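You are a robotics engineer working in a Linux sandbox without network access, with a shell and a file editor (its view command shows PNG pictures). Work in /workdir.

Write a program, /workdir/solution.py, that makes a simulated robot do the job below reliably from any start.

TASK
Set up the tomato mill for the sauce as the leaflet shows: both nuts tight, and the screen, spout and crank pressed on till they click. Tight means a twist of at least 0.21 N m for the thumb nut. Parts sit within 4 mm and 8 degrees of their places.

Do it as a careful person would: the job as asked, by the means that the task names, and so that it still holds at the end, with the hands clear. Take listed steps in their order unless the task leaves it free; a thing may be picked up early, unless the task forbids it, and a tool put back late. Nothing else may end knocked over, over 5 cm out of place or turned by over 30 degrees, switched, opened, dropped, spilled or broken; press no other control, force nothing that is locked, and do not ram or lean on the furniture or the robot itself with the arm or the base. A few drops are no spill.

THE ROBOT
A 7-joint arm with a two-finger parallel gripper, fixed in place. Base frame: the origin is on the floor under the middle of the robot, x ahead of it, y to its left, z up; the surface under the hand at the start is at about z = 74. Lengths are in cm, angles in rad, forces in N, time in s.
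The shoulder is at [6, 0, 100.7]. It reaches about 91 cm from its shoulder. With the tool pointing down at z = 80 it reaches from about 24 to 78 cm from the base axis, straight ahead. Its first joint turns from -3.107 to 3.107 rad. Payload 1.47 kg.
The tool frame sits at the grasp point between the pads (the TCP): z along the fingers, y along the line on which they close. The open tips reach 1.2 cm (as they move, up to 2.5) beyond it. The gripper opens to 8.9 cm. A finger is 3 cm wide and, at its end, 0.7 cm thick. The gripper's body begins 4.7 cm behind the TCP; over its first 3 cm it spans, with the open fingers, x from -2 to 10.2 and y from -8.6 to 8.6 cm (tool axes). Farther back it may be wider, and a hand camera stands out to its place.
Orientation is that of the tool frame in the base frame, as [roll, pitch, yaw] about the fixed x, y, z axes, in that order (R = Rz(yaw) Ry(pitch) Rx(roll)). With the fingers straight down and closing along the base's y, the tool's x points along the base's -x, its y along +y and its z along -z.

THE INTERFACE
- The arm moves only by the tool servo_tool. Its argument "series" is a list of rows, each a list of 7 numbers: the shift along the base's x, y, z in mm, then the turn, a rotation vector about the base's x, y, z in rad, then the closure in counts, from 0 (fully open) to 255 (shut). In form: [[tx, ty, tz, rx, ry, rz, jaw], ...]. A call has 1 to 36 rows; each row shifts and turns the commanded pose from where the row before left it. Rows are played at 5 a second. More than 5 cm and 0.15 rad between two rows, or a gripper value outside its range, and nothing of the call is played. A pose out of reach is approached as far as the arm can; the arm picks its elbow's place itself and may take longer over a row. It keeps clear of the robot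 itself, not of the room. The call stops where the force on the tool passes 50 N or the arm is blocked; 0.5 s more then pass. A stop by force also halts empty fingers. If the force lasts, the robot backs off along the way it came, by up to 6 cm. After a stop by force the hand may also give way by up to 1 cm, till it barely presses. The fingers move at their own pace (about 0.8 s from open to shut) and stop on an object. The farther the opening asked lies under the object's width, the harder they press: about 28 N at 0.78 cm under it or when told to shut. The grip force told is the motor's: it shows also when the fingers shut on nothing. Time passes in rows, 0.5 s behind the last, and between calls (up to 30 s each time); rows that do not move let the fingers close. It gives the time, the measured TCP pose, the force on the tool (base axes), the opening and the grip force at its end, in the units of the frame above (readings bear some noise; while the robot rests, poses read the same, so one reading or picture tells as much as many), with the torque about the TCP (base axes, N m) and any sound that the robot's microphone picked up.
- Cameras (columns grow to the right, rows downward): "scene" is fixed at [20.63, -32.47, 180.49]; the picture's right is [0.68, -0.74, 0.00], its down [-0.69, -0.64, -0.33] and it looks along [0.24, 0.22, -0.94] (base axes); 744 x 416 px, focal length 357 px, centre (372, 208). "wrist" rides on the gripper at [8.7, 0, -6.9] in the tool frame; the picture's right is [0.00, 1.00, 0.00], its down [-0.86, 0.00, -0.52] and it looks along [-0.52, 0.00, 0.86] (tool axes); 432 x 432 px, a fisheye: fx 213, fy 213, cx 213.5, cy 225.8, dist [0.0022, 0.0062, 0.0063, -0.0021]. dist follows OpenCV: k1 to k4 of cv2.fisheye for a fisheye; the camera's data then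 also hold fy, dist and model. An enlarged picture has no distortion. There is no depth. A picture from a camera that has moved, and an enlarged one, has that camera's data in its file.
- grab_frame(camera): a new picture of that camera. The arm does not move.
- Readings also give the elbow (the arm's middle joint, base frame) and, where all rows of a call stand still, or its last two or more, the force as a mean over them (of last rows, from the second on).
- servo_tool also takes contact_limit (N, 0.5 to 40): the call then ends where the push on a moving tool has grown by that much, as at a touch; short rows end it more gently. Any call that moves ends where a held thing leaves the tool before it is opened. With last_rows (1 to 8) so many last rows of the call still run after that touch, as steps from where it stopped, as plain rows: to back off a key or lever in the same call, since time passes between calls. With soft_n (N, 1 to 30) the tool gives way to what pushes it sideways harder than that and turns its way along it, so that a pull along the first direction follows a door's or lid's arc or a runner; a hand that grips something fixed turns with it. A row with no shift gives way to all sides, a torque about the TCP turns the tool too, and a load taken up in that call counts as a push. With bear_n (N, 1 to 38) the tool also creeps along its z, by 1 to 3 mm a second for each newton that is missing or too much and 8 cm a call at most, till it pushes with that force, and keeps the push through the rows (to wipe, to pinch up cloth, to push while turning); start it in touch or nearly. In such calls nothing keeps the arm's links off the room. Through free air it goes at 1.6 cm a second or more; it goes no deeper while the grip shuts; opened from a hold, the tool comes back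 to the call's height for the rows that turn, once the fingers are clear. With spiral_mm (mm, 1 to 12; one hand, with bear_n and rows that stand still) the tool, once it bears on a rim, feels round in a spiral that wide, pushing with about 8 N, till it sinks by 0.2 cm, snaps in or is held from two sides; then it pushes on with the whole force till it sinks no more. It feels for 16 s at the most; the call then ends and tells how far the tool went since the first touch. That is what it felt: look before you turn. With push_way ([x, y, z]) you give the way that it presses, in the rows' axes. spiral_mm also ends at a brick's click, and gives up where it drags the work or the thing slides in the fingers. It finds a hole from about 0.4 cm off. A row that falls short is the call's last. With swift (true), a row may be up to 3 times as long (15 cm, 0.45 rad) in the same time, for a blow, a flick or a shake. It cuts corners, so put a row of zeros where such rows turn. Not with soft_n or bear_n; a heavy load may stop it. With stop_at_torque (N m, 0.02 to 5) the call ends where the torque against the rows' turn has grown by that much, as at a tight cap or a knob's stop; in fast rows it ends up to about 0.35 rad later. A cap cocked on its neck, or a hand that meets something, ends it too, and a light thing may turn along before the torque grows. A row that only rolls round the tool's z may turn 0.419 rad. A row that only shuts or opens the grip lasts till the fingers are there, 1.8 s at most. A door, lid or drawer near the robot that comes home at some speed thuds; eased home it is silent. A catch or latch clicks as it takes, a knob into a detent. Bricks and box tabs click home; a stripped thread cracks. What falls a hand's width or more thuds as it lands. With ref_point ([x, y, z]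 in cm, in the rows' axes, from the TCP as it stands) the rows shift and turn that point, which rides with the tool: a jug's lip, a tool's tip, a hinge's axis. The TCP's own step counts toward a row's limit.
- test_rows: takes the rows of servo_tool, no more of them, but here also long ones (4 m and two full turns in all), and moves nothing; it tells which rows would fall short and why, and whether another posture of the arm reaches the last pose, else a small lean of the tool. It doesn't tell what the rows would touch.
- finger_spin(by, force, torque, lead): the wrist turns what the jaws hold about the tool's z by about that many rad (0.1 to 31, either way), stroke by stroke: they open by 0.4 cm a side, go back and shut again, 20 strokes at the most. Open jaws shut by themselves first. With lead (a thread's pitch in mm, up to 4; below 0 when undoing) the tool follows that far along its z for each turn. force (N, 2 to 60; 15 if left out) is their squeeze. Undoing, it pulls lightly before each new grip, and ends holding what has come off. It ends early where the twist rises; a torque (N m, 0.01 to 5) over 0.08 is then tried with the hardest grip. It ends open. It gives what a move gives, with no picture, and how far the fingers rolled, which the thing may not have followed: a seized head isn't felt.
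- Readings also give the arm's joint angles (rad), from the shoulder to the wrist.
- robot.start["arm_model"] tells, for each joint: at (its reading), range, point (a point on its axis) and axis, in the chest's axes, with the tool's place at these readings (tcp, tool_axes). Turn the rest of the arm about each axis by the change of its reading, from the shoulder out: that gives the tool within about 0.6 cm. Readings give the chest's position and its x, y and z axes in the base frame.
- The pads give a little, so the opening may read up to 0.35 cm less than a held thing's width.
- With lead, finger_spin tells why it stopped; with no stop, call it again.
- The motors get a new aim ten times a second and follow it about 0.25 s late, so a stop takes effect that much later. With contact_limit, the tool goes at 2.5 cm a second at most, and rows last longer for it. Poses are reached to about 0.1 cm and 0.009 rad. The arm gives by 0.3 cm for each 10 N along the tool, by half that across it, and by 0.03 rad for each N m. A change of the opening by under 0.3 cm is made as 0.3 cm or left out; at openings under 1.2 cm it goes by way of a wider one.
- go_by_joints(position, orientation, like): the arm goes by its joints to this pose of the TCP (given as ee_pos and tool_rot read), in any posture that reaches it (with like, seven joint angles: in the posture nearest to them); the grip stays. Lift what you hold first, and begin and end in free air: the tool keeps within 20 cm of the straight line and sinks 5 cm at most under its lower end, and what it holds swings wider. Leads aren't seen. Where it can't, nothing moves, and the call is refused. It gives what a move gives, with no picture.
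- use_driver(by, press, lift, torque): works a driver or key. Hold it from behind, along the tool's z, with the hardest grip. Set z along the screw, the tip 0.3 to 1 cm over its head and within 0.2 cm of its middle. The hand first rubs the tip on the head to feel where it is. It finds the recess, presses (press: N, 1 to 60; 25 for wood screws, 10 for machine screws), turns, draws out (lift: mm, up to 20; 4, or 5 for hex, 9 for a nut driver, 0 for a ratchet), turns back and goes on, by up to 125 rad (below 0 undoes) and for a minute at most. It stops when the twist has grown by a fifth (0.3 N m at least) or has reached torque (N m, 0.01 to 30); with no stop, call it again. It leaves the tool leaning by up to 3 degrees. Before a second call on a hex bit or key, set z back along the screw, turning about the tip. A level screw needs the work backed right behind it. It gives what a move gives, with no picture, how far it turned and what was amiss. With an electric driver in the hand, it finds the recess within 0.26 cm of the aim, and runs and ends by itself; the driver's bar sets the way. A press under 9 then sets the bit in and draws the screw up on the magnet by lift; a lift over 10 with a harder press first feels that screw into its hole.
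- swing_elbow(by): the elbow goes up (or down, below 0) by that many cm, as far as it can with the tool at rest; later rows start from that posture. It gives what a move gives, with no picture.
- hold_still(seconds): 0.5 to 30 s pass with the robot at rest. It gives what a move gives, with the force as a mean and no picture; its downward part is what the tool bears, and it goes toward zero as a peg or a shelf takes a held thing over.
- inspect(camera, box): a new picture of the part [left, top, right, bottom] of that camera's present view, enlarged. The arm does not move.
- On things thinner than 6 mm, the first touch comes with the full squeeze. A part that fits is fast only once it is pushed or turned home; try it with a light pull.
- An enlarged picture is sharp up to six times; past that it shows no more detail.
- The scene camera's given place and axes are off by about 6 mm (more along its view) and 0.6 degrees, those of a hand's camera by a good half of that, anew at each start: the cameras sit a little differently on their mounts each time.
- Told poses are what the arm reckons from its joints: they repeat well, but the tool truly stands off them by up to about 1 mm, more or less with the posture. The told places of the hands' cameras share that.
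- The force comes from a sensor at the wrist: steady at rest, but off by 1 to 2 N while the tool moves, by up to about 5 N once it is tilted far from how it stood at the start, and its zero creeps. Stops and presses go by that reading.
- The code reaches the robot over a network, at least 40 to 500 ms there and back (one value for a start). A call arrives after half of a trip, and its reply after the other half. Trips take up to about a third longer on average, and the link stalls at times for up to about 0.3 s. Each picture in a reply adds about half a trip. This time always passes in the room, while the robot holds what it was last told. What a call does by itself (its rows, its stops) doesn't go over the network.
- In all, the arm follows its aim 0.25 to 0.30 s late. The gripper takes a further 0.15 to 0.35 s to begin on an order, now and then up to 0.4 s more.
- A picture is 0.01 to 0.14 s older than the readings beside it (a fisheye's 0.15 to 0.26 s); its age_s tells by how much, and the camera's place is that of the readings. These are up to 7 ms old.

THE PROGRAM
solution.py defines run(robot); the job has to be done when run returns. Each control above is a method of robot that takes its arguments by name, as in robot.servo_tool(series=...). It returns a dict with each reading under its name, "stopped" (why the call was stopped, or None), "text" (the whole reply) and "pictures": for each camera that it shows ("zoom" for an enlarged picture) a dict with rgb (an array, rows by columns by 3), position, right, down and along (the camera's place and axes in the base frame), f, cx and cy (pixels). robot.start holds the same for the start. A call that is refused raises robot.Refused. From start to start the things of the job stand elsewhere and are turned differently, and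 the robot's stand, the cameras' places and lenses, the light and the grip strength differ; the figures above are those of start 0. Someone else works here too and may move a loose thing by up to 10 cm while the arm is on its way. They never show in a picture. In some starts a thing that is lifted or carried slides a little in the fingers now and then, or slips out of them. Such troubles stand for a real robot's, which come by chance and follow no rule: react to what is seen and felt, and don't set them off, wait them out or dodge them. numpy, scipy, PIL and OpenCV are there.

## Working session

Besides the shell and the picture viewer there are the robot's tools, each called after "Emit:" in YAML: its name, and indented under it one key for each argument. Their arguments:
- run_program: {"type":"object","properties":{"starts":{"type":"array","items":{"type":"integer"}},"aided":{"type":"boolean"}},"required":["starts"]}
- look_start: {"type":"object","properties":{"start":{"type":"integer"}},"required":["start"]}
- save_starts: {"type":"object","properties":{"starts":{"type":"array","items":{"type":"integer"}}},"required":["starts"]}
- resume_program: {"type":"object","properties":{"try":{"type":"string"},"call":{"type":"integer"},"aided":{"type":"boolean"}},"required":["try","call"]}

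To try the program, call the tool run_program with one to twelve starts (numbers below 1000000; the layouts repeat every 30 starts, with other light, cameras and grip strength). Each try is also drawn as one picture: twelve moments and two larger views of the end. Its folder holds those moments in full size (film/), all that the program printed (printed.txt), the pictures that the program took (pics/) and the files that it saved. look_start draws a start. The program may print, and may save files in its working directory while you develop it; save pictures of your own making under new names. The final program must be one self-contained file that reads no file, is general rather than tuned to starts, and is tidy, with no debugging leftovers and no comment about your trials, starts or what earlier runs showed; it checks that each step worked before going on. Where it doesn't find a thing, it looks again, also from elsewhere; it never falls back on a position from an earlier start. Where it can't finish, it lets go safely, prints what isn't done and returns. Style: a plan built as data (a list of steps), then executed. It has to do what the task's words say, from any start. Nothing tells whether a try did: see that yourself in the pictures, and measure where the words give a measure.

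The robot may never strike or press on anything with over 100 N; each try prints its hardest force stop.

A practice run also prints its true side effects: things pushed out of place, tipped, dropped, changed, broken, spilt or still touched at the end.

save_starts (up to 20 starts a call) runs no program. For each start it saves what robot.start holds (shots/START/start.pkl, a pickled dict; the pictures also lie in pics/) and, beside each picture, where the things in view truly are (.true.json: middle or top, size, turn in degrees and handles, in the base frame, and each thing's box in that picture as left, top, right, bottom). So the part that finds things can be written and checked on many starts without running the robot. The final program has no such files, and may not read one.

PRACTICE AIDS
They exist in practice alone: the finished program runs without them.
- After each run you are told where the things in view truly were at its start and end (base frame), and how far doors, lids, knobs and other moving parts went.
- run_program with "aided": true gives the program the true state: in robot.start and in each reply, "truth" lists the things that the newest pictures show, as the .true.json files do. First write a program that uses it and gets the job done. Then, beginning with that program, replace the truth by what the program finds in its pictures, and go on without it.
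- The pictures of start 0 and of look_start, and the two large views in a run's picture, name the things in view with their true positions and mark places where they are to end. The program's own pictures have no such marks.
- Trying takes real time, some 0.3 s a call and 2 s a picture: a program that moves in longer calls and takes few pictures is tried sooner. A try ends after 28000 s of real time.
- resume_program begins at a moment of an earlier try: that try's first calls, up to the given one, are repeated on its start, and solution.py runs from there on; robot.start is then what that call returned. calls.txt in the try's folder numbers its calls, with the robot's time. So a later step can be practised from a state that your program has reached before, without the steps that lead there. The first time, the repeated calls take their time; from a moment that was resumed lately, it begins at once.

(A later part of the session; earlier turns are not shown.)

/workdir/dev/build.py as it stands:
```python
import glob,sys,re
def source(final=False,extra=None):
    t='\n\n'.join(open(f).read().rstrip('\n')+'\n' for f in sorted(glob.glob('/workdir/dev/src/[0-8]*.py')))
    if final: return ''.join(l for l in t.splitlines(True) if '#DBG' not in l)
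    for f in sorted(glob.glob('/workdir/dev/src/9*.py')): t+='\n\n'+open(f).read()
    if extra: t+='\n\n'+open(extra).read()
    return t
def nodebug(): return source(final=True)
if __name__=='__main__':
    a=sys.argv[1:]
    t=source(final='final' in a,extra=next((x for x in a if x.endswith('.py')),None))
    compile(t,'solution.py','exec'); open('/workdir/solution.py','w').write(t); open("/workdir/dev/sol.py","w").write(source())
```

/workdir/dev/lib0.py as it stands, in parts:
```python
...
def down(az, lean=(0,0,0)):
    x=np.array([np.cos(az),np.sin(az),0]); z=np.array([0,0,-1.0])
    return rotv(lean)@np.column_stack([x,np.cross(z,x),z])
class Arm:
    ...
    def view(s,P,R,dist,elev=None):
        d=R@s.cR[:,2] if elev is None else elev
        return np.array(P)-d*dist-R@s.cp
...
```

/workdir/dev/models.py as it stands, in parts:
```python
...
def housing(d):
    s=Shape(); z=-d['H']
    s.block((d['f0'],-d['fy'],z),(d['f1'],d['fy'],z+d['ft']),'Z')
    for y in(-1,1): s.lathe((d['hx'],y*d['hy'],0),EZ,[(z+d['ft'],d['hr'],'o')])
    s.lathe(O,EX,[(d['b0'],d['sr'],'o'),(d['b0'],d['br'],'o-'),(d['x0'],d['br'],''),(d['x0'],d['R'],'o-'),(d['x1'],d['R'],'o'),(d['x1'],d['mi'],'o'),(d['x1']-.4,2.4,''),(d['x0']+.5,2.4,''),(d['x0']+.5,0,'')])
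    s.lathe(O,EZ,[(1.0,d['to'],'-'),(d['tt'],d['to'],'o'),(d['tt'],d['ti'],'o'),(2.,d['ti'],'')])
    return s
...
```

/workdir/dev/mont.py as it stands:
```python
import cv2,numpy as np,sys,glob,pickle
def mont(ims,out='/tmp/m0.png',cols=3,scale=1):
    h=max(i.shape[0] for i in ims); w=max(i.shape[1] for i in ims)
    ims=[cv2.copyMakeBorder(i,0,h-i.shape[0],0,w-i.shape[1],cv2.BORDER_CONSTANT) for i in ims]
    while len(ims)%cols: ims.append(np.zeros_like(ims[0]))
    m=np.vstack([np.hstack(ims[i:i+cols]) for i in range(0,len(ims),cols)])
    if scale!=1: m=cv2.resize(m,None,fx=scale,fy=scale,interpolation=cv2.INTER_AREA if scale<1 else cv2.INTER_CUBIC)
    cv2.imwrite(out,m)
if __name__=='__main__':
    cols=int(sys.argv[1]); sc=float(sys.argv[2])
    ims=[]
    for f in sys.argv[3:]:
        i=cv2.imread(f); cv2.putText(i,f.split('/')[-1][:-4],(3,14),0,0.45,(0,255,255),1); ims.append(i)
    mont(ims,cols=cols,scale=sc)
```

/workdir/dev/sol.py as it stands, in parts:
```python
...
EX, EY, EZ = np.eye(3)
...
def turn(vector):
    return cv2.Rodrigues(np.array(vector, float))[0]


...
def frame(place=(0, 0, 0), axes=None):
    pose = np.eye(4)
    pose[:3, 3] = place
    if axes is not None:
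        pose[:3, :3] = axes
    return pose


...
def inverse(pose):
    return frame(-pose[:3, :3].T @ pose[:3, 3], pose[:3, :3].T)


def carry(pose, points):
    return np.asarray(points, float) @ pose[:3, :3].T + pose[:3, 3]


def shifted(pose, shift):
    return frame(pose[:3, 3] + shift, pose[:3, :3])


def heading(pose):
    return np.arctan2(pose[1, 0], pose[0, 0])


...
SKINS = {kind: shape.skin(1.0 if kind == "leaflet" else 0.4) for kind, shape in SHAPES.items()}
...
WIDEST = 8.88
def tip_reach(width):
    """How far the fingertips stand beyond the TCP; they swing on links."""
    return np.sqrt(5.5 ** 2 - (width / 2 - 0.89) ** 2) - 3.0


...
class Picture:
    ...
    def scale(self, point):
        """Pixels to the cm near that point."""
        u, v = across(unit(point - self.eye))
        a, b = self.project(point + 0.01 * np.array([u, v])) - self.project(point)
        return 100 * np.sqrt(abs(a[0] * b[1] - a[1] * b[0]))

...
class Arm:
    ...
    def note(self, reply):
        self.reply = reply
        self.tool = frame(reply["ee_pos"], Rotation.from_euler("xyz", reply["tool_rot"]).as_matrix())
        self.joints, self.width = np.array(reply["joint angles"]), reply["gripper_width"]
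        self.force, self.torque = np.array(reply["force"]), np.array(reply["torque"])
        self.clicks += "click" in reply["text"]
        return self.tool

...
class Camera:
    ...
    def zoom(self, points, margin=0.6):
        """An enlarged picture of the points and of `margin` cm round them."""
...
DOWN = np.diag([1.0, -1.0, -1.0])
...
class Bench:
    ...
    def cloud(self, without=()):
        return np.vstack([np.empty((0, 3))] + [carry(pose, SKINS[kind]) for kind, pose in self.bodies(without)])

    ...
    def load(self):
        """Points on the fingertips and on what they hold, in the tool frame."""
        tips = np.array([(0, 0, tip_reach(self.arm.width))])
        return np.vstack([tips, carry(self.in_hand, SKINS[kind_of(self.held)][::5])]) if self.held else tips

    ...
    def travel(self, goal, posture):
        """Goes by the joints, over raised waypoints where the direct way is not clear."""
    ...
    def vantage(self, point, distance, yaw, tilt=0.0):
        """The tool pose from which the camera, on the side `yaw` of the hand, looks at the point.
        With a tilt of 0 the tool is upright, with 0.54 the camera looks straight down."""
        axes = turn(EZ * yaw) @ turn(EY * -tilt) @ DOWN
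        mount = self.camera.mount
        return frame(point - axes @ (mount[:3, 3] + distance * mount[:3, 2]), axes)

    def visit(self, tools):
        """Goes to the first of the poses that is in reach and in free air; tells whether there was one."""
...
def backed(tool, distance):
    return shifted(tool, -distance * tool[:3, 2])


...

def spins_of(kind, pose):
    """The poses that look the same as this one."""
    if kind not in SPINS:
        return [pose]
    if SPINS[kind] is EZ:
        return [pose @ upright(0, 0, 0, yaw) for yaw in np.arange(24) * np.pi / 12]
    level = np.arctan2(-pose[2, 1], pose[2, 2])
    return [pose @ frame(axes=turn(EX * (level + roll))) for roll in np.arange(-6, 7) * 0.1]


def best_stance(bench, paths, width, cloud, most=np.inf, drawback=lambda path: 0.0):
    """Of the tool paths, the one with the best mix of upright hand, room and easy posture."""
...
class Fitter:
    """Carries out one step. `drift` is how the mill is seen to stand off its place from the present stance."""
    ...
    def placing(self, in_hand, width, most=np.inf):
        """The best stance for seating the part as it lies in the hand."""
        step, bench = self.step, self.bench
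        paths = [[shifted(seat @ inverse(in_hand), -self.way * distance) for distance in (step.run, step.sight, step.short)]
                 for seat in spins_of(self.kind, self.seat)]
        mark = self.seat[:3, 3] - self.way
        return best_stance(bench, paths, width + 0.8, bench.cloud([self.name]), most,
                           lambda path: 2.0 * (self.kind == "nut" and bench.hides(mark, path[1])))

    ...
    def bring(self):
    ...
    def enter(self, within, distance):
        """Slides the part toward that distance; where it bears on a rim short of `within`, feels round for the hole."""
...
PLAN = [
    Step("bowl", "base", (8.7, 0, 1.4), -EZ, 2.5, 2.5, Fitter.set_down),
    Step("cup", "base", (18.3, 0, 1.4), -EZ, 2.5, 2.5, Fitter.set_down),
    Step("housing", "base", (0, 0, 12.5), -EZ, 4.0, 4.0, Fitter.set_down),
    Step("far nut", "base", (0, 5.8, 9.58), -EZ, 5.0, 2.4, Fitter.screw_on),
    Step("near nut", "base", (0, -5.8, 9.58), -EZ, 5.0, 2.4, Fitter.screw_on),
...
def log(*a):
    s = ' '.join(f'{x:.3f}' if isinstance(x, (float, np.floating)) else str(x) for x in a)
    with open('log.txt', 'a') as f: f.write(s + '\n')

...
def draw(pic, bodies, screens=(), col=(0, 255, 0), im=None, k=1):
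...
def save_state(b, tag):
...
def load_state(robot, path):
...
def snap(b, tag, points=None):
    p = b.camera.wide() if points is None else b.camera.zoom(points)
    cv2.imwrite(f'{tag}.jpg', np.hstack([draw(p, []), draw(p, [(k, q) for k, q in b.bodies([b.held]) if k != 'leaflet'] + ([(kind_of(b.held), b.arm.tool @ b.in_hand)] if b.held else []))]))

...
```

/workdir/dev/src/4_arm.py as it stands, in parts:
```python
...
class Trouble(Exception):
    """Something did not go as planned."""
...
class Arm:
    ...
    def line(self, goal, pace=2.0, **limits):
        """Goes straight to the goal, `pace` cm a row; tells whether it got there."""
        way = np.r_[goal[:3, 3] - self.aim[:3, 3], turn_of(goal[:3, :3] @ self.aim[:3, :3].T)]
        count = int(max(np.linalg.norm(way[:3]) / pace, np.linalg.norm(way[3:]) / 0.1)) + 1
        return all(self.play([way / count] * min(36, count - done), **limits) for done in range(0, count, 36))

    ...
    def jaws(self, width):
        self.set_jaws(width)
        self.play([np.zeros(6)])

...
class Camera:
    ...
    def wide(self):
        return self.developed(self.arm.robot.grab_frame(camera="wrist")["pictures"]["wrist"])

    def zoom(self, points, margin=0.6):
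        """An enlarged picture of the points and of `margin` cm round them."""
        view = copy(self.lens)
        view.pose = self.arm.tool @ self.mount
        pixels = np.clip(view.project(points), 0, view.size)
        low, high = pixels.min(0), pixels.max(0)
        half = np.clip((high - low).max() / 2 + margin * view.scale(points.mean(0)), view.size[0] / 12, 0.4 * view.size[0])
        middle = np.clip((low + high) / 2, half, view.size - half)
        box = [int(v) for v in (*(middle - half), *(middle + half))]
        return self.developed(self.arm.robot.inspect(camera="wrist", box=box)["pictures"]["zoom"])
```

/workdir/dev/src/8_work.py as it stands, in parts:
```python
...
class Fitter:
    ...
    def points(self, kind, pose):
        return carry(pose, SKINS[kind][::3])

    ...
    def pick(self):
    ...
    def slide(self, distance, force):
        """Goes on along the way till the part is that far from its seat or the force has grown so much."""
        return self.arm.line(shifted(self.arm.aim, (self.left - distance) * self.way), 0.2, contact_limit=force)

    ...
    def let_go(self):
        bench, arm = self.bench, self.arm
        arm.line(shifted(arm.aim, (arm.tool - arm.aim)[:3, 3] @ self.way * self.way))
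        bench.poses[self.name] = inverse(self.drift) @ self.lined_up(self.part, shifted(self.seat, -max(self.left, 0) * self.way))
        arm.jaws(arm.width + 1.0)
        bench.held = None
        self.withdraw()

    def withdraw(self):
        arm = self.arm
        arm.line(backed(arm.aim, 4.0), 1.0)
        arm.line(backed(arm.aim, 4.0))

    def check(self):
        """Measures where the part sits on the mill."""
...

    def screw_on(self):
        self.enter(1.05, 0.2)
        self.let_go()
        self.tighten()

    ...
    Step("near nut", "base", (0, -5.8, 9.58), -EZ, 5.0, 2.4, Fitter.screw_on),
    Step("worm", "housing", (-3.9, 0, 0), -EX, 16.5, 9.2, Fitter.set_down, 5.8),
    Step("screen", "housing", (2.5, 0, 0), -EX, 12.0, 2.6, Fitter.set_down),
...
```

```bash
cd /workdir/dev; python3 - <<'E'
s=open('src/7_grip.py').read()
s=s.replace('''def spins_of(kind, pose):
    """The poses that look the same as this one."""''','''def spins_of(kind, pose, under=-EZ):
    """The poses that serve as well as this one; a lying part keeps its side `under` roughly down."""''')
s=s.replace("level = np.arctan2(-pose[2, 1], pose[2, 2])","level = np.arctan2(-pose[2, 1], pose[2, 2]) - np.arctan2(under[1], -under[2])")
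open('src/7_grip.py','w').write(s)
s=open('src/8_work.py').read()
s=s.replace("for seat in spins_of(self.kind, self.seat)]","for seat in spins_of(self.kind, self.seat, in_hand[2, :3])]")
open('src/8_work.py','w').write(s)
E
cat > x2.py <<'E'
def run(robot):
    b = load_state(robot, '/workdir/runs/019_start0/state_a.pkl'); arm = b.arm
    f = Fitter(b, PLAN[5])
    f.bring(); log(b.in_hand)
    snap(b, 'sight')
    save_state(b, 'b')
    f.enter(6.0, 5.8)
    snap(b, 'in')
    log('left', f.left)
    save_state(b, 'c')
E
python3 build.py x2.py; python3 - <<'E'
exec(open('/workdir/dev/sol.py').read())
b=load_state(None,'/workdir/runs/019_start0/state_a.pkl')
f=Fitter(b,PLAN[5]); s=f.placing(b.in_hand,4.64); print(s.cost,s.path[-1].round(2))
E
```

```text
1.4862561545467092 [[ 0.26 -0.96  0.   54.48]
 [-0.96 -0.26 -0.   -0.71]
 [ 0.    0.   -1.   87.97]
 [ 0.    0.    0.    1.  ]]
```

Emit:
resume_program:
  try: "019_start0"
  call: 346
  aided: true

```text
start 0: the program ran to its end; ended at 845 s after 15 calls; force stops 0; side effects: mill worm is still touched; picture: runs/020_start0/film.png
truly, at the start (base frame, cm): mill housing middle [62.0, 32.5, 78.3], turned -45.0 degrees; mill worm middle [70.4, -31.2, 79.0], turned -20.0 degrees; spacer bush middle [38.6, 28.5, 77.0], turned -49.0 degrees; hopper middle [48.6, -42.0, 77.7], turned -75.0 degrees; tomato pusher middle [45.5, -8.2, 79.4], turned -68.0 degrees; pulp bowl middle [35.5, 4.4, 76.5], turned 66.0 degrees; skin cup middle [46.3, 21.4, 76.5], turned -98.0 degrees; thumb nut middle [43.5, -16.5, 75.0], turned -101.0 degrees; thumb nut middle [39.3, 17.8, 75.0], turned 63.0 degrees; cone screen middle [60.8, -29.2, 79.1], turned 81.0 degrees; skin spout middle [64.4, -40.6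, 79.0], turned 96.0 degrees; mill crank middle [31.8, 33.7, 77.1], turned 53.0 degrees; crank rest middle [33.7, 32.2, 75.2], turned -37.0 degrees
truly, at the end (base frame, cm): mill housing middle [52.7, 6.0, 87.4], turned 26.0 degrees; mill worm middle [54.7, -1.7, 86.6], turned 10.0 degrees; spacer bush middle [38.6, 28.5, 77.0], turned -49.0 degrees; hopper middle [48.6, -42.0, 77.7], turned -75.0 degrees; tomato pusher middle [45.5, -8.2, 79.4], turned -68.0 degrees; pulp bowl middle [55.3, -3.5, 77.9], turned 51.0 degrees; skin cup middle [57.8, -12.9, 77.9], turned -173.0 degrees; thumb nut middle [58.5, 6.4, 84.7], turned -78.0 degrees; thumb nut middle [47.3, 3.3, 84.7], turned -131.0 degrees; cone screen middle [60.8, -29.2, 79.1], turned 80.0 degrees; skin spout middle [64.4, -40.6, 79.0], turned 36.0 degrees; leaflet middle [84.8, 6.1, 87.3], turned -75.0 degrees; drying rack middle [66.2, -33.0, 76.3], turned -73.0 degrees; crank rest middle [33.7, 32.2, 75.2], turned -37.0 degrees
```

```bash
cd /workdir/runs/020_start0; /workdir/dev/lg log.txt; python3 /workdir/dev/mont.py 2 1 sight.jpg in.jpg fits/00[1-4].jpg
```

```text
 #347 go_by t826 [68.18 -29.26 91.72] F [-0.4 -0.2 -0.6] T [0.05 -0.04 0.01] w 4.64 [-0.42 0.89 -0.04 0.87 0.03 1.39 0.81] 
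 #348 go_by t829 [57.22 -11.04 91.79] F [-0.3 -0.3 -1.3] T [0.07 -0.04 -0.01] w 4.64 [-0.2 0.23 -0.02 1.9 0. 1.01 1.09] 
 #349 go_by t830 [57.29 -11.01 88.03] F [-0.4 -0.3 -1.1] T [0.06 -0.06 -0.01] w 4.64 [-0.19 0.27 -0.02 1.95 0.01 0.92 1.09] 
 #350 hold_ t831 [57.27 -11.1 88.01] F [-0.4 -0.2 -1.2] T [0.05 -0.06 -0.01] w 4.64 
 fit1 worm share 0.75 [56.18 -7.36 86.58] yaw -75.0 moved [0.02 0.05 -0.02] [-0.02 0.34 -0.15] 0.1s
 fit2 bowl+cup+housing+nut+nut share 0.62 [-0.09 0.09 0.03] yaw -0.0 moved [-0.05 0.11 0.01] [-0.04 0.02 -0.04] 0.2s
 #353 servo t833 [-0.02 0.13 -0.] [57.28 -10.9 87.93] F [-0.6 -0.3 -1.1] T [0.06 -0.09 -0.01] w 4.64 
 #354 servo t837 [-1.89 7.05 -0.01] CL6 [55.31 -3.85 87.99] F [-0.5 -0.1 -1.1] T [0.04 -0.07 0.] w 4.64 
 #355 hold_ t838 [55.31 -3.85 87.99] F [-0.4 -0.1 -1.3] T [0.03 -0.07 0.] w 4.64 
 fit3 worm share 0.73 [54.24 -0.11 86.61] yaw -75.0 moved [0. -0.01 -0.04] [-0.01 -0.18 0.08] 0.1s
 fit4 bowl+cup+housing+nut+nut share 0.60 [-0.12 0.12 0.01] yaw -0.0 moved [-0.02 -0.06 -0.02] [0.07 0.01 0.02] 0.2s
 #358 servo t840 [-0.03 -0.05 -0.08] [55.26 -3.91 87.95] F [-0.5 -0.2 -1.3] T [0.05 -0.08 0.] w 4.64 
[[1. -0. -0. -3.89]
 [0. 0.56 0.83 0.06]
 [0. -0.83 0.56 1.38]
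 [0. 0. 0. 1.]]
== state b at call 359
 #360 servo t845 [-0.87 3.27 0.] CL5 [54.43 -0.68 87.9] F [0.2 -0.4 -0.7] T [0.12 -0.05 -0.05] w 4.64 
left 5.847
== state c at call 361
```

View /tmp/m0.png

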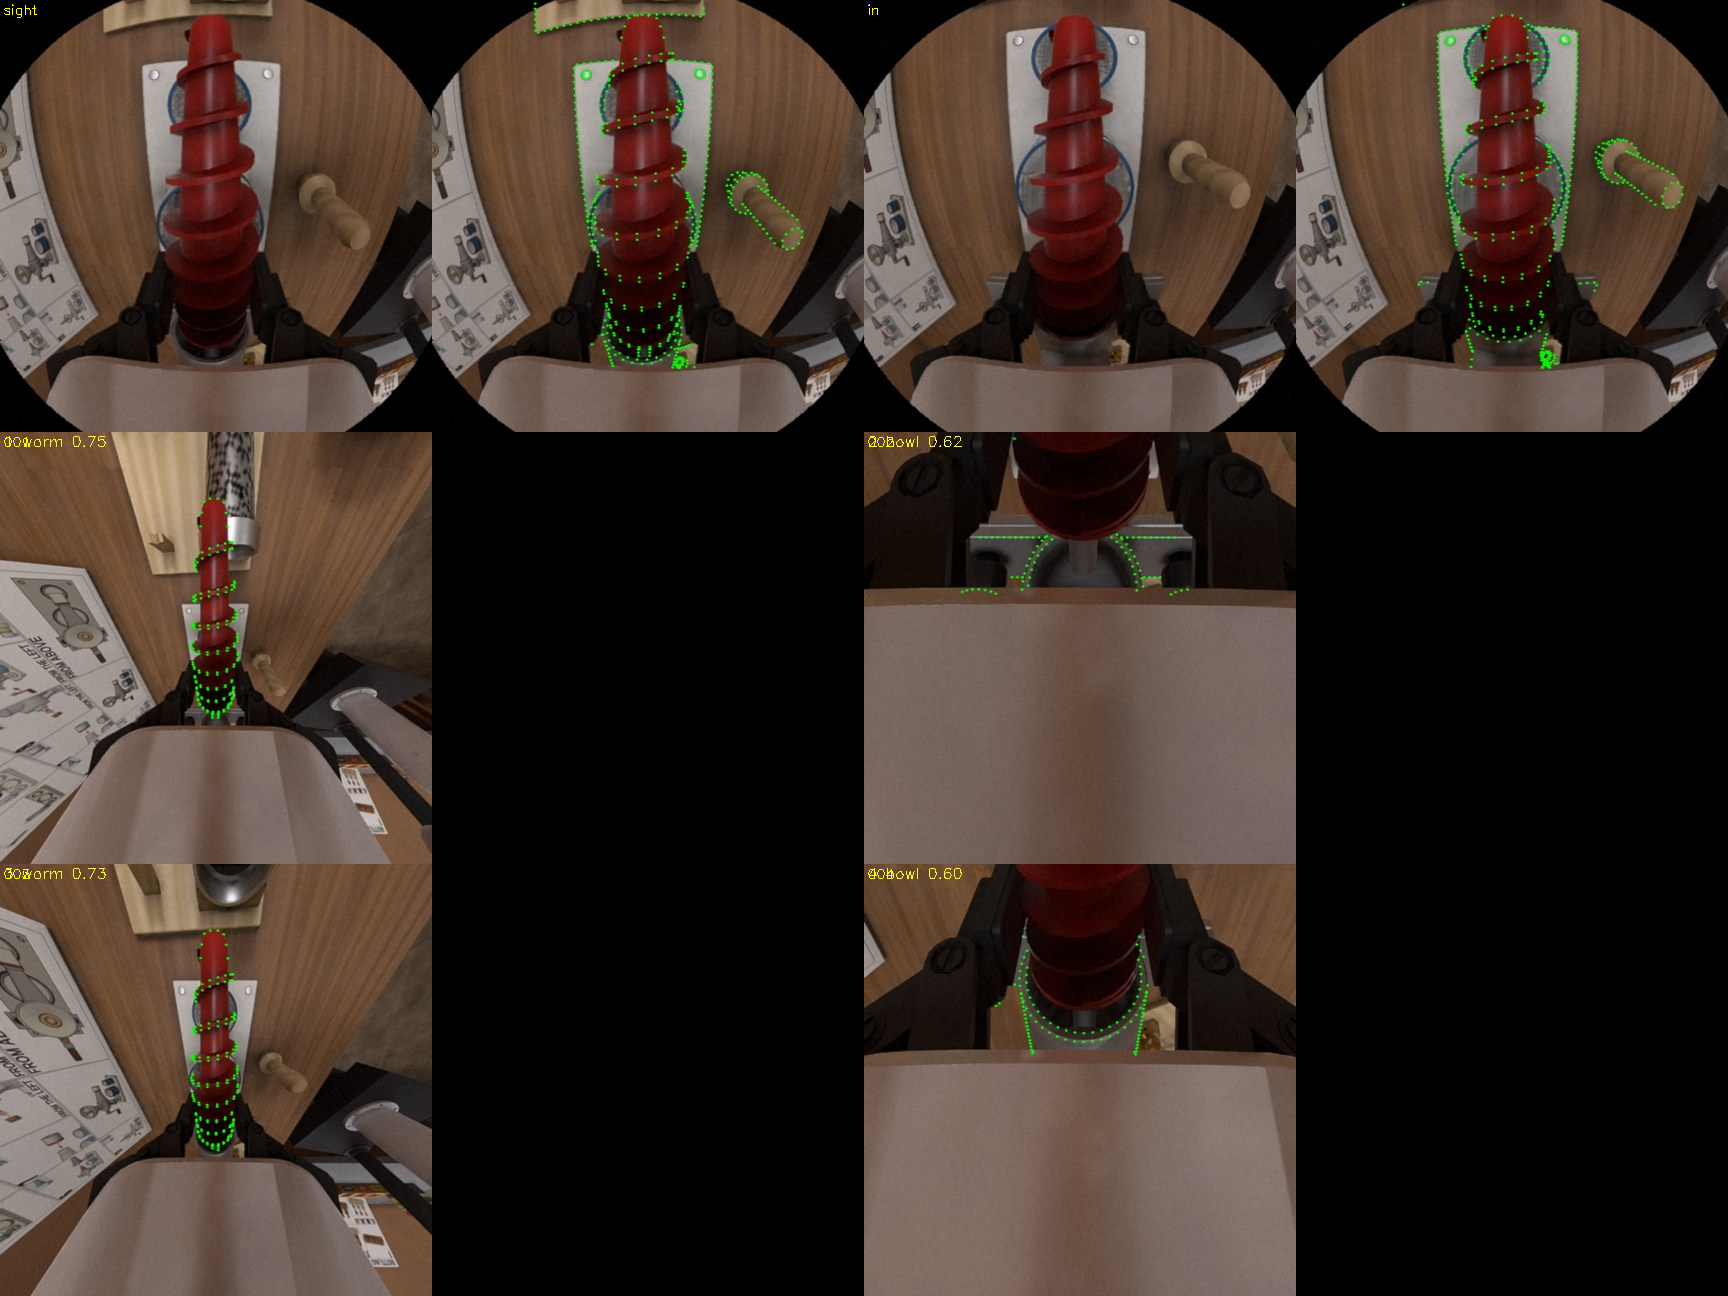

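```bash
cd /workdir/dev; python3 - <<'E'
s=open('src/4_arm.py').read()
s=s.replace('''        half = np.clip((high - low).max() / 2 + margin * view.scale(points.mean(0)), view.size[0] / 12, 0.4 * view.size[0])
''','''        half = max((high - low).max() / 2 + margin * view.scale(points.mean(0)), view.size[0] / 12)
        if half > 0.33 * view.size[0]:
            return self.wide()
''')
s=s.replace('''"""An enlarged picture of the points and of `margin` cm round them."""''','''"""A picture of the points and of `margin` cm round them, enlarged where that shows more."""''')
open('src/4_arm.py','w').write(s)
s=open('src/8_work.py').read()
s=s.replace('''    def screw_on(self):''','''    def poise(self, depth):
        """Brings the side of the shut fingers up to the part's outer end, with their tips `depth` under its axis."""
        bench, arm = self.bench, self.arm
        end = (SKINS[self.kind][np.hypot(*SKINS[self.kind][:, 1:].T) < 1.5] @ -self.step.way).max()
        paths = []
        for roll, back in product((0, 0.2, -0.2, 0.4, -0.4), (0, np.pi)):
            axes = turn(EX * roll) @ DOWN @ turn(EZ * back)
            tool = self.seat @ frame(-(self.left + end + 2.2) * self.step.way + (depth - tip_reach(0)) * axes[:, 2], axes)
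            paths.append([backed(tool, 6), shifted(tool, self.left * self.way), tool])
        stance = best_stance(bench, paths, 0, bench.cloud([self.name]), drawback=lambda path: float(path[0][:3, 0] @ self.way > 0))
        if stance is None:
            raise Trouble(f"the end of the {self.name} is out of reach")
        arm.jaws(0)
        bench.travel(stance.path[0], stance.postures[0])
        if not arm.line(stance.path[-1], 0.5, contact_limit=5):
            raise Trouble(f"the hand met something on its way to the {self.name}")

    def push_in(self):
        """For the worm, which the fingers cannot follow into the housing."""
        arm = self.arm
        self.enter(self.step.short + 0.3, self.step.short)
        self.let_go()
        self.poise(1.4)
        arm.line(shifted(arm.aim, (self.left + 0.2) * self.way), 0.4, contact_limit=12)
        arm.line(shifted(arm.aim, 1.2 * self.way), 0.1, contact_limit=6)
        self.bench.poses[self.name] = inverse(self.drift) @ shifted(self.part, self.left * self.way)
        arm.line(shifted(arm.aim, -0.8 * self.way))
        self.withdraw()

    def screw_on(self):''')
s=s.replace("16.5, 9.2, Fitter.set_down, 5.8","16.5, 9.2, Fitter.push_in, 5.8")
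open('src/8_work.py','w').write(s)
E
cat > x2.py <<'E'
def run(robot):
    b = load_state(robot, '/workdir/runs/020_start0/state_b.pkl'); arm = b.arm
    f = Fitter(b, PLAN[5])
    f.drift = frame((-0.02, -0.06, -0.02))
    f.push_in(); f.check(); b.mill.append('worm')
    snap(b, 'worm')
    log([ (t['name'], t['centre'], t.get('tilt')) for t in arm.robot.truth or [] if 'worm' in t['name']])
    save_state(b, 6)
    f = Fitter(b, PLAN[6]); f.pick(); save_state(b, 'a'); f.bring()
    snap(b, 'sight'); save_state(b, 'b')
    f.slide(-0.3, 5); log('left', f.left)
    snap(b, 'in'); save_state(b, 'c')
E
python3 build.py x2.py
```

```text
(no output)
```

Emit:
resume_program:
  try: "020_start0"
  call: 359
  aided: true

```text
start 0: the program crashed; ended at 870 s after 16 calls; force stops 0; side effects: none; picture: runs/021_start0/film.png
truly, at the start (base frame, cm): mill housing middle [62.0, 32.5, 78.3], turned -45.0 degrees; mill worm middle [70.4, -31.2, 79.0], turned -20.0 degrees; spacer bush middle [38.6, 28.5, 77.0], turned -49.0 degrees; hopper middle [48.6, -42.0, 77.7], turned -75.0 degrees; tomato pusher middle [45.5, -8.2, 79.4], turned -68.0 degrees; pulp bowl middle [35.5, 4.4, 76.5], turned 66.0 degrees; skin cup middle [46.3, 21.4, 76.5], turned -98.0 degrees; thumb nut middle [43.5, -16.5, 75.0], turned -101.0 degrees; thumb nut middle [39.3, 17.8, 75.0], turned 63.0 degrees; cone screen middle [60.8, -29.2, 79.1], turned 81.0 degrees; skin spout middle [64.4, -40.6, 79.0], turned 96.0 degrees; mill crank middle [31.8, 33.7, 77.1], turned 53.0 degrees; crank rest middle [33.7, 32.2, 75.2], turned -37.0 degrees
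truly, at the end (base frame, cm): mill housing middle [52.7, 6.0, 87.4], turned 35.0 degrees; mill worm middle [53.4, 3.3, 86.5], turned -161.0 degrees; spacer bush middle [38.6, 28.5, 77.0], turned -49.0 degrees; hopper middle [48.6, -42.0, 77.7], turned -75.0 degrees; tomato pusher middle [45.5, -8.2, 79.4], turned -68.0 degrees; pulp bowl middle [55.3, -3.5, 77.9], turned 51.0 degrees; skin cup middle [57.8, -12.9, 77.9], turned -173.0 degrees; thumb nut middle [58.5, 6.4, 84.7], turned -78.0 degrees; thumb nut middle [47.3, 3.3, 84.7], turned -131.0 degrees; cone screen middle [60.8, -29.2, 79.1], turned 80.0 degrees; skin spout middle [64.4, -40.6, 79.0], turned 36.0 degrees; mill crank middle [31.8, 33.7, 77.1], turned 53.0 degrees; drying rack middle [66.2, -33.0, 76.3], turned -73.0 degrees; leaflet middle [84.8, 6.1, 87.3], turned -75.0 degrees
Traceback (most recent call last):
  File "solution.py", line 1551, in run
    f.push_in(); f.check(); b.mill.append('worm')
                 ~~~~~~~^^
  File "solution.py", line 1333, in check
    raise Trouble(f"the {self.name} is not seen on the mill")
<run_path>.Trouble: the worm is not seen on the mill
```

```bash
cd /workdir/runs/021_start0; /workdir/dev/lg log.txt; python3 /workdir/dev/mont.py 2 1.5 fits/00[1-4].jpg
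```

```text
 #360 servo t845 [-0.84 3.15 -0.] CL5 [54.43 -0.68 87.93] F [0.3 -0.2 -1.3] T [0.05 -0.07 -0.07] w 4.64 
 #361 servo t846 [-0.02 0.09 -0.] [54.37 -0.61 87.91] F [1. -0.5 -0.5] T [0.13 -0.04 -0.12] w 4.64 
 #362 servo t847 [54.39 -0.59 87.94] F [-0.2 -0.3 0.2] T [0.03 -0.05 -0.01] w 5.64 
 #363 servo t849 [0.01 0. 4.] [54.38 -0.61 91.93] F [-0.5 -0.2 0.] T [0.02 -0.09 0.] w 5.64 
 #364 servo t850 [0.01 0. 4.] [54.38 -0.59 95.88] F [-0.3 -0.1 -0.3] T [0. -0.06 -0.01] w 5.64 
 #365 servo t852 [54.4 -0.6 95.88] F [-0.3 -0.3 0.] T [0.04 -0.05 -0.01] w 0.00 
 #366 go_by t854 [58.17 -14.85 93.61] F [-0.9 -0.1 -0.2] T [0.01 -0.13 -0.02] w 0.00 [-0.21 0.27 -0.07 1.79 0.02 1.08 1.02] 
 #367 servo t857 [0.02 0. -6.] CL5 [58.17 -14.84 87.57] F [-0.4 -0.1 -0.1] T [0.01 -0.07 0.] w 0.00 
 #368 servo t861 [-1.51 5.64 -0.] CL12 [56.75 -9.27 87.59] F [0.4 -3.4 0.] T [0.04 -0.07 0.] w 0.00 
 #369 servo t863 [-0.31 1.16 -0.] CL6 [56.72 -9.27 87.59] F [0.3 -2.5 0.2] T [0.01 -0.06 0.] w 0.00 stopped in row 6: TOUCH
 #370 servo t864 [0.21 -0.77 0.] [56.95 -10. 87.58] F [-0.5 -0.2 0.2] T [0.02 -0.1 -0.01] w 0.00 
 #371 servo t865 [-0.01 -0. 4.] [56.93 -10.01 91.65] F [-0.3 -0.3 0.3] T [0.04 -0.05 0.] w 0.00 
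 #372 servo t867 [-0.01 -0. 4.] [56.88 -9.95 95.57] F [-0.9 0.1 0.] T [0. -0.12 -0.01] w 0.00 
 #373 servo t869 [56.92 -9.98 95.58] F [-0.3 -0.2 -0.1] T [0.03 -0.05 -0.01] w 8.88 
 fit1 bowl+cup+housing+nut+nut share 0.71 [-0.08 -0.08 0.06] yaw 0.0 moved [0.01 0.09 0.02] [-0.07 0.05 0.] 0.2s
 fit2 worm share 0.22 [51.95 8.57 86.52] yaw -74.8 moved [0.13 -0.01 -0.] [1.07 -0.06 0.16] 0.1s
```

View /tmp/m0.png

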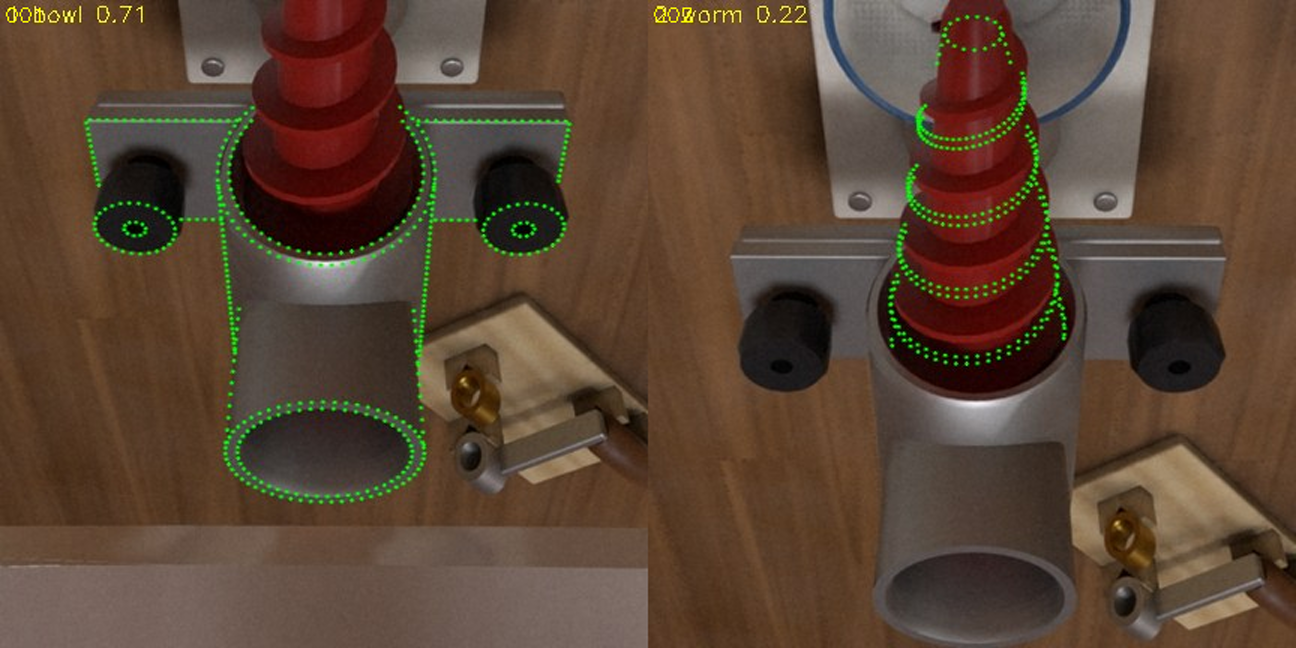

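View /workdir/runs/021_start0/film.png

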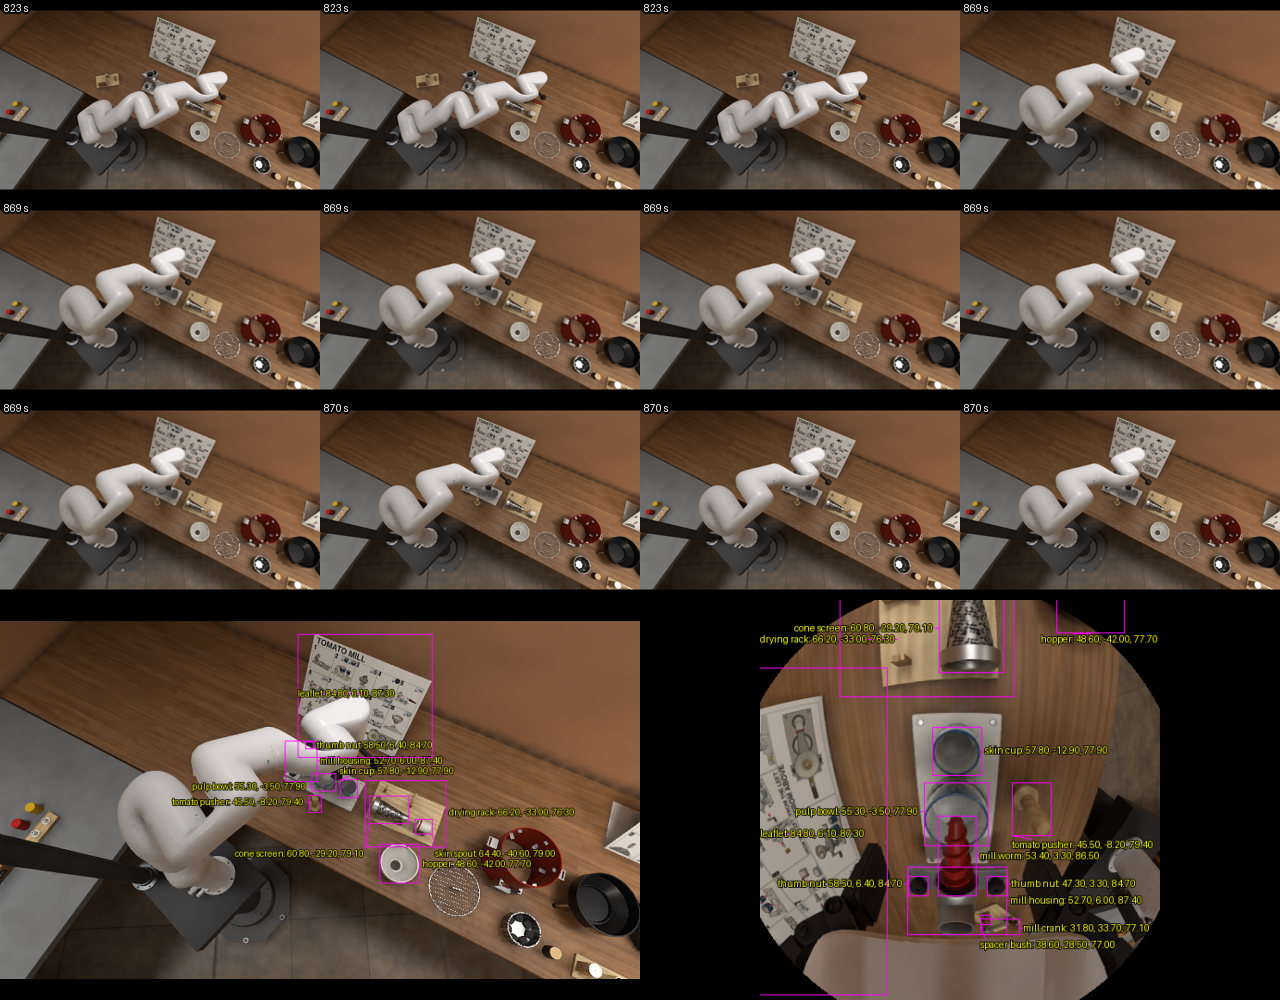

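```bash
cd /workdir; ls runs/021_start0 runs/021_start0/film; ls; ls shots/0 shots/0/pics; python3 -c "
import json
for t in json.load(open('shots/0/pics/000_scene.true.json'))[:30] if isinstance(json.load(open('shots/0/pics/000_scene.true.json')),list) else json.load(open('shots/0/pics/000_scene.true.json'))['things']: print(t)
" | cut -c1-260
```

```text
runs/021_start0:
calls.txt
film
film.png
fits
log.txt
pics
printed.txt
solution.py

runs/021_start0/film:
00_823s.png
01_823s.png
02_823s.png
03_869s.png
04_869s.png
05_869s.png
06_869s.png
07_869s.png
08_869s.png
09_870s.png
10_870s.png
11_870s.png
dev
pics
runs
shots
solution.py
start0
shots/0:
pics
start.pkl

shots/0/pics:
000_scene.json
000_scene.png
000_scene.true.json
000_wrist.json
000_wrist.png
000_wrist.true.json
{'name': 'mill housing', 'centre': [62.0, 32.5, 78.3], 'size': [8.7, 14.8, 10.2], 'yaw': -45.0, 'tilt': 90, 'foot_top_z': [74.0, 82.7], 'box': [295, 87, 327, 127]}
{'name': 'mill worm', 'centre': [70.4, -31.2, 79.0], 'size': [4.7, 4.7, 23.0], 'yaw': -20.0, 'tilt': 90, 'foot_top_z': [76.7, 81.3], 'box': [442, 187, 516, 221]}
{'name': 'spacer bush', 'centre': [38.6, 28.5, 77.0], 'size': [2.1, 2.2, 1.5], 'yaw': -49.0, 'tilt': 90, 'foot_top_z': [75.9, 78.0], 'box': [264, 152, 271, 160]}
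{'name': 'hopper', 'centre': [48.6, -42.0, 77.7], 'size': [11.8, 11.8, 7.4], 'yaw': -75.0, 'tilt': 0, 'foot_top_z': [74.0, 81.4], 'box': [441, 259, 487, 304]}
{'name': 'tomato pusher', 'centre': [45.5, -8.2, 79.4], 'size': [4.2, 4.2, 10.8], 'yaw': -68.0, 'tilt': 0, 'foot_top_z': [74.0, 84.8], 'box': [359, 202, 373, 222]}
{'name': 'pulp bowl', 'centre': [35.5, 4.4, 76.5], 'size': [9.0, 8.8, 5.0], 'yaw': 66.0, 'tilt': 0, 'foot_top_z': [74.0, 79.0], 'box': [297, 195, 328, 227]}
{'name': 'skin cup', 'centre': [46.3, 21.4, 76.5], 'size': [5.6, 5.5, 5.0], 'yaw': -98.0, 'tilt': 0, 'foot_top_z': [74.0, 79.0], 'box': [290, 143, 309, 164]}
{'name': 'thumb nut', 'centre': [43.5, -16.5, 75.0], 'size': [2.8, 2.8, 2.0], 'yaw': -101.0, 'tilt': 0, 'foot_top_z': [74.0, 76.0], 'box': [377, 234, 386, 244]}
{'name': 'thumb nut', 'centre': [39.3, 17.8, 75.0], 'size': [2.8, 2.8, 2.0], 'yaw': 63.0, 'tilt': 0, 'foot_top_z': [74.0, 76.0], 'box': [288, 173, 297, 182]}
{'name': 'cone screen', 'centre': [60.8, -29.2, 79.1], 'size': [6.6, 6.6, 12.4], 'yaw': 81.0, 'tilt': 91, 'foot_top_z': [75.7, 82.4], 'box': [429, 203, 475, 234]}
{'name': 'skin spout', 'centre': [64.4, -40.6, 79.0], 'size': [3.5, 3.5, 4.2], 'yaw': 96.0, 'tilt': 90, 'foot_top_z': [77.3, 80.7], 'box': [482, 230, 502, 247]}
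{'name': 'mill crank', 'centre': [31.8, 33.7, 77.1], 'size': [9.3, 2.4, 7.6], 'yaw': 53.0, 'tilt': 90, 'foot_top_z': [75.8, 78.3], 'box': [228, 145, 252, 175]}
{'name': 'crank rest', 'centre': [33.7, 32.2, 75.2], 'size': [17.0, 10.0, 2.4], 'yaw': -37.0, 'tilt': 0, 'foot_top_z': [74.0, 76.4], 'box': [223, 145, 278, 181]}
```

```bash
cd /workdir; ls pics | head -30; ls /tmp/*.png | head -40
```

```text
/tmp/m0.png
/tmp/m1.png
```

```bash
cd /workdir/dev; cat > x2.py <<'E'
def run(robot):
    b = load_state(robot, '/workdir/runs/020_start0/state_b.pkl'); arm = b.arm
    arm.robot.n = 369
    arm.aim = arm.note(robot.start).copy(); arm.counts = 255
    b.held = None
    f = Fitter(b, PLAN[5]); H = b.poses['housing']
    for i in range(5):
        arm.line(shifted(arm.aim, 0.1 * f.way))
        log('x', carry(inverse(H), arm.tool[:3, 3]), arm.force @ f.way)
        if -arm.force @ f.way > 25: break
    arm.line(shifted(arm.aim, -1.2 * f.way)); f.withdraw(); arm.jaws(WIDEST)
    b.poses['worm'] = H @ frame((-3.3, 0, 0)); b.mill.append('worm')
    pt = carry(H, (-7, 0, 0))
    b.visit([b.vantage(pt, 22, heading(H) + s, -0.1) for s in (-np.pi/2, np.pi/2)])
    snap(b, 'a', carry(H, [(-12, 0, 0), (-3, 0, 0)]))
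    pt = carry(H, (0, 0, 0))
    b.visit([b.vantage(pt, 25, heading(H) + s, 0.54) for s in (0, np.pi)])
    snap(b, 'b', carry(H, [(-11, 0, 0), (13, 0, 0)]))
    L = b.poses['leaflet']
    for i, (x, y) in enumerate([(-10, 14), (10, 14), (-10, 5), (10, 5)]):
        pt = carry(L, (x, y, 0))
        if i == 0: b.visit([b.vantage(carry(L, (0, 10, 0)), 30, heading(H) - np.pi/2, t) for t in (1.2, 1.0, .8)] + [b.vantage(carry(L, (0, 10, 0)), 30, heading(H) - np.pi/2, t) for t in (.6, .4)])
        p = b.camera.zoom(carry(L, [(x - 10, y - 5, 0), (x + 10, y + 5, 0)]), 0); cv2.imwrite(f'l{i}.jpg', draw(p, []))
E
python3 build.py x2.py; ls ../runs/ | head -30; ls ../runs/00[2-5]*/ | head -60
```

```text
003_start10
004_start0
005_start0
006_start0
007_start0
007_start6
008_start0
009_start0
010_start0
010_start13
010_start6
011_start0
012_start0
013_start0
014_start0
015_start0
016_start0
017_start0
018_start0
018_start13
019_start0
019_start13
020_start0
021_start0
../runs/003_start10/:
calls.txt
film
film.png
pics
printed.txt
solution.py

../runs/004_start0/:
calls.txt
film
film.png
pics
pics.pkl
printed.txt
solution.py

../runs/005_start0/:
calls.txt
film
film.png
pics
pics.pkl
printed.txt
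solution.py
```

Emit:
resume_program:
  try: "021_start0"
  call: 369
  aided: true

```text
start 0: the program ran to its end; ended at 885 s after 19 calls; force stops 0; side effects: none; picture: runs/022_start0/film.png
truly, at the start (base frame, cm): mill housing middle [62.0, 32.5, 78.3], turned -45.0 degrees; mill worm middle [70.4, -31.2, 79.0], turned -20.0 degrees; spacer bush middle [38.6, 28.5, 77.0], turned -49.0 degrees; hopper middle [48.6, -42.0, 77.7], turned -75.0 degrees; tomato pusher middle [45.5, -8.2, 79.4], turned -68.0 degrees; pulp bowl middle [35.5, 4.4, 76.5], turned 66.0 degrees; skin cup middle [46.3, 21.4, 76.5], turned -98.0 degrees; thumb nut middle [43.5, -16.5, 75.0], turned -101.0 degrees; thumb nut middle [39.3, 17.8, 75.0], turned 63.0 degrees; cone screen middle [60.8, -29.2, 79.1], turned 81.0 degrees; skin spout middle [64.4, -40.6, 79.0], turned 96.0 degrees; mill crank middle [31.8, 33.7, 77.1], turned 53.0 degrees; crank rest middle [33.7, 32.2, 75.2], turned -37.0 degrees
truly, at the end (base frame, cm): mill housing middle [52.7, 6.0, 87.4], turned 35.0 degrees; mill worm middle [53.4, 3.3, 86.5], turned -161.0 degrees; spacer bush middle [38.6, 28.5, 77.0], turned -49.0 degrees; hopper middle [48.6, -42.0, 77.7], turned -75.0 degrees; tomato pusher middle [45.5, -8.2, 79.4], turned -68.0 degrees; pulp bowl middle [55.3, -3.5, 77.9], turned 51.0 degrees; skin cup middle [57.8, -12.9, 77.9], turned -173.0 degrees; thumb nut middle [58.5, 6.4, 84.7], turned -78.0 degrees; thumb nut middle [47.3, 3.3, 84.7], turned -131.0 degrees; cone screen middle [60.8, -29.2, 79.1], turned 80.0 degrees; skin spout middle [64.4, -40.6, 79.0], turned 36.0 degrees; mill crank middle [31.8, 33.7, 77.1], turned 53.0 degrees; leaflet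 middle [84.8, 6.1, 87.3], turned -75.0 degrees; crank rest middle [33.7, 32.2, 75.2], turned -37.0 degrees
```

```bash
cd /workdir/runs/022_start0; /workdir/dev/lg log.txt | head -12; python3 /workdir/dev/mont.py 2 1 a.jpg b.jpg; cp /tmp/m0.png /tmp/m1.png;  python3 /workdir/dev/mont.py 2 1.7 l0.jpg l1.jpg l2.jpg l3.jpg
```

```text
 #370 servo t864 [-0.03 0.1 -0.] [56.72 -9.28 87.65] F [0.5 -3.5 0.1] T [0.02 -0.06 -0.01] w 0.00 
x [14.67 -0.02 1.11] -3.510
 #371 servo t865 [-0.03 0.1 -0.] [56.73 -9.26 87.67] F [1. -4.5 0.4] T [0. -0.05 -0.01] w 0.00 
x [14.65 -0.01 1.13] -4.606
 #372 servo t866 [-0.03 0.1 -0.] [56.73 -9.26 87.64] F [1.3 -6.2 0.6] T [-0.02 -0.05 0.] w 0.00 
x [14.65 -0.01 1.1] -6.326
 #373 servo t867 [-0.03 0.1 -0.] [56.71 -9.26 87.67] F [1.8 -7.4 0.7] T [0.01 -0.06 -0.01] w 0.00 
x [14.65 -0.03 1.13] -7.614
 #374 servo t868 [-0.03 0.1 -0.] [56.71 -9.24 87.75] F [2.6 -9.1 0.4] T [0.01 -0.08 -0.02] w 0.00 
x [14.63 -0.02 1.21] -9.463
 #375 servo t869 [0.31 -1.16 0.] [56.89 -9.87 87.59] F [-0.6 -0.1 0.1] T [0. -0.09 -0.01] w 0.00 
 #376 servo t871 [-0.01 0.02 4.] [56.84 -9.9 91.6] F [-0.3 -0.3 0.1] T [0.03 -0.06 0.] w 0.00 
```

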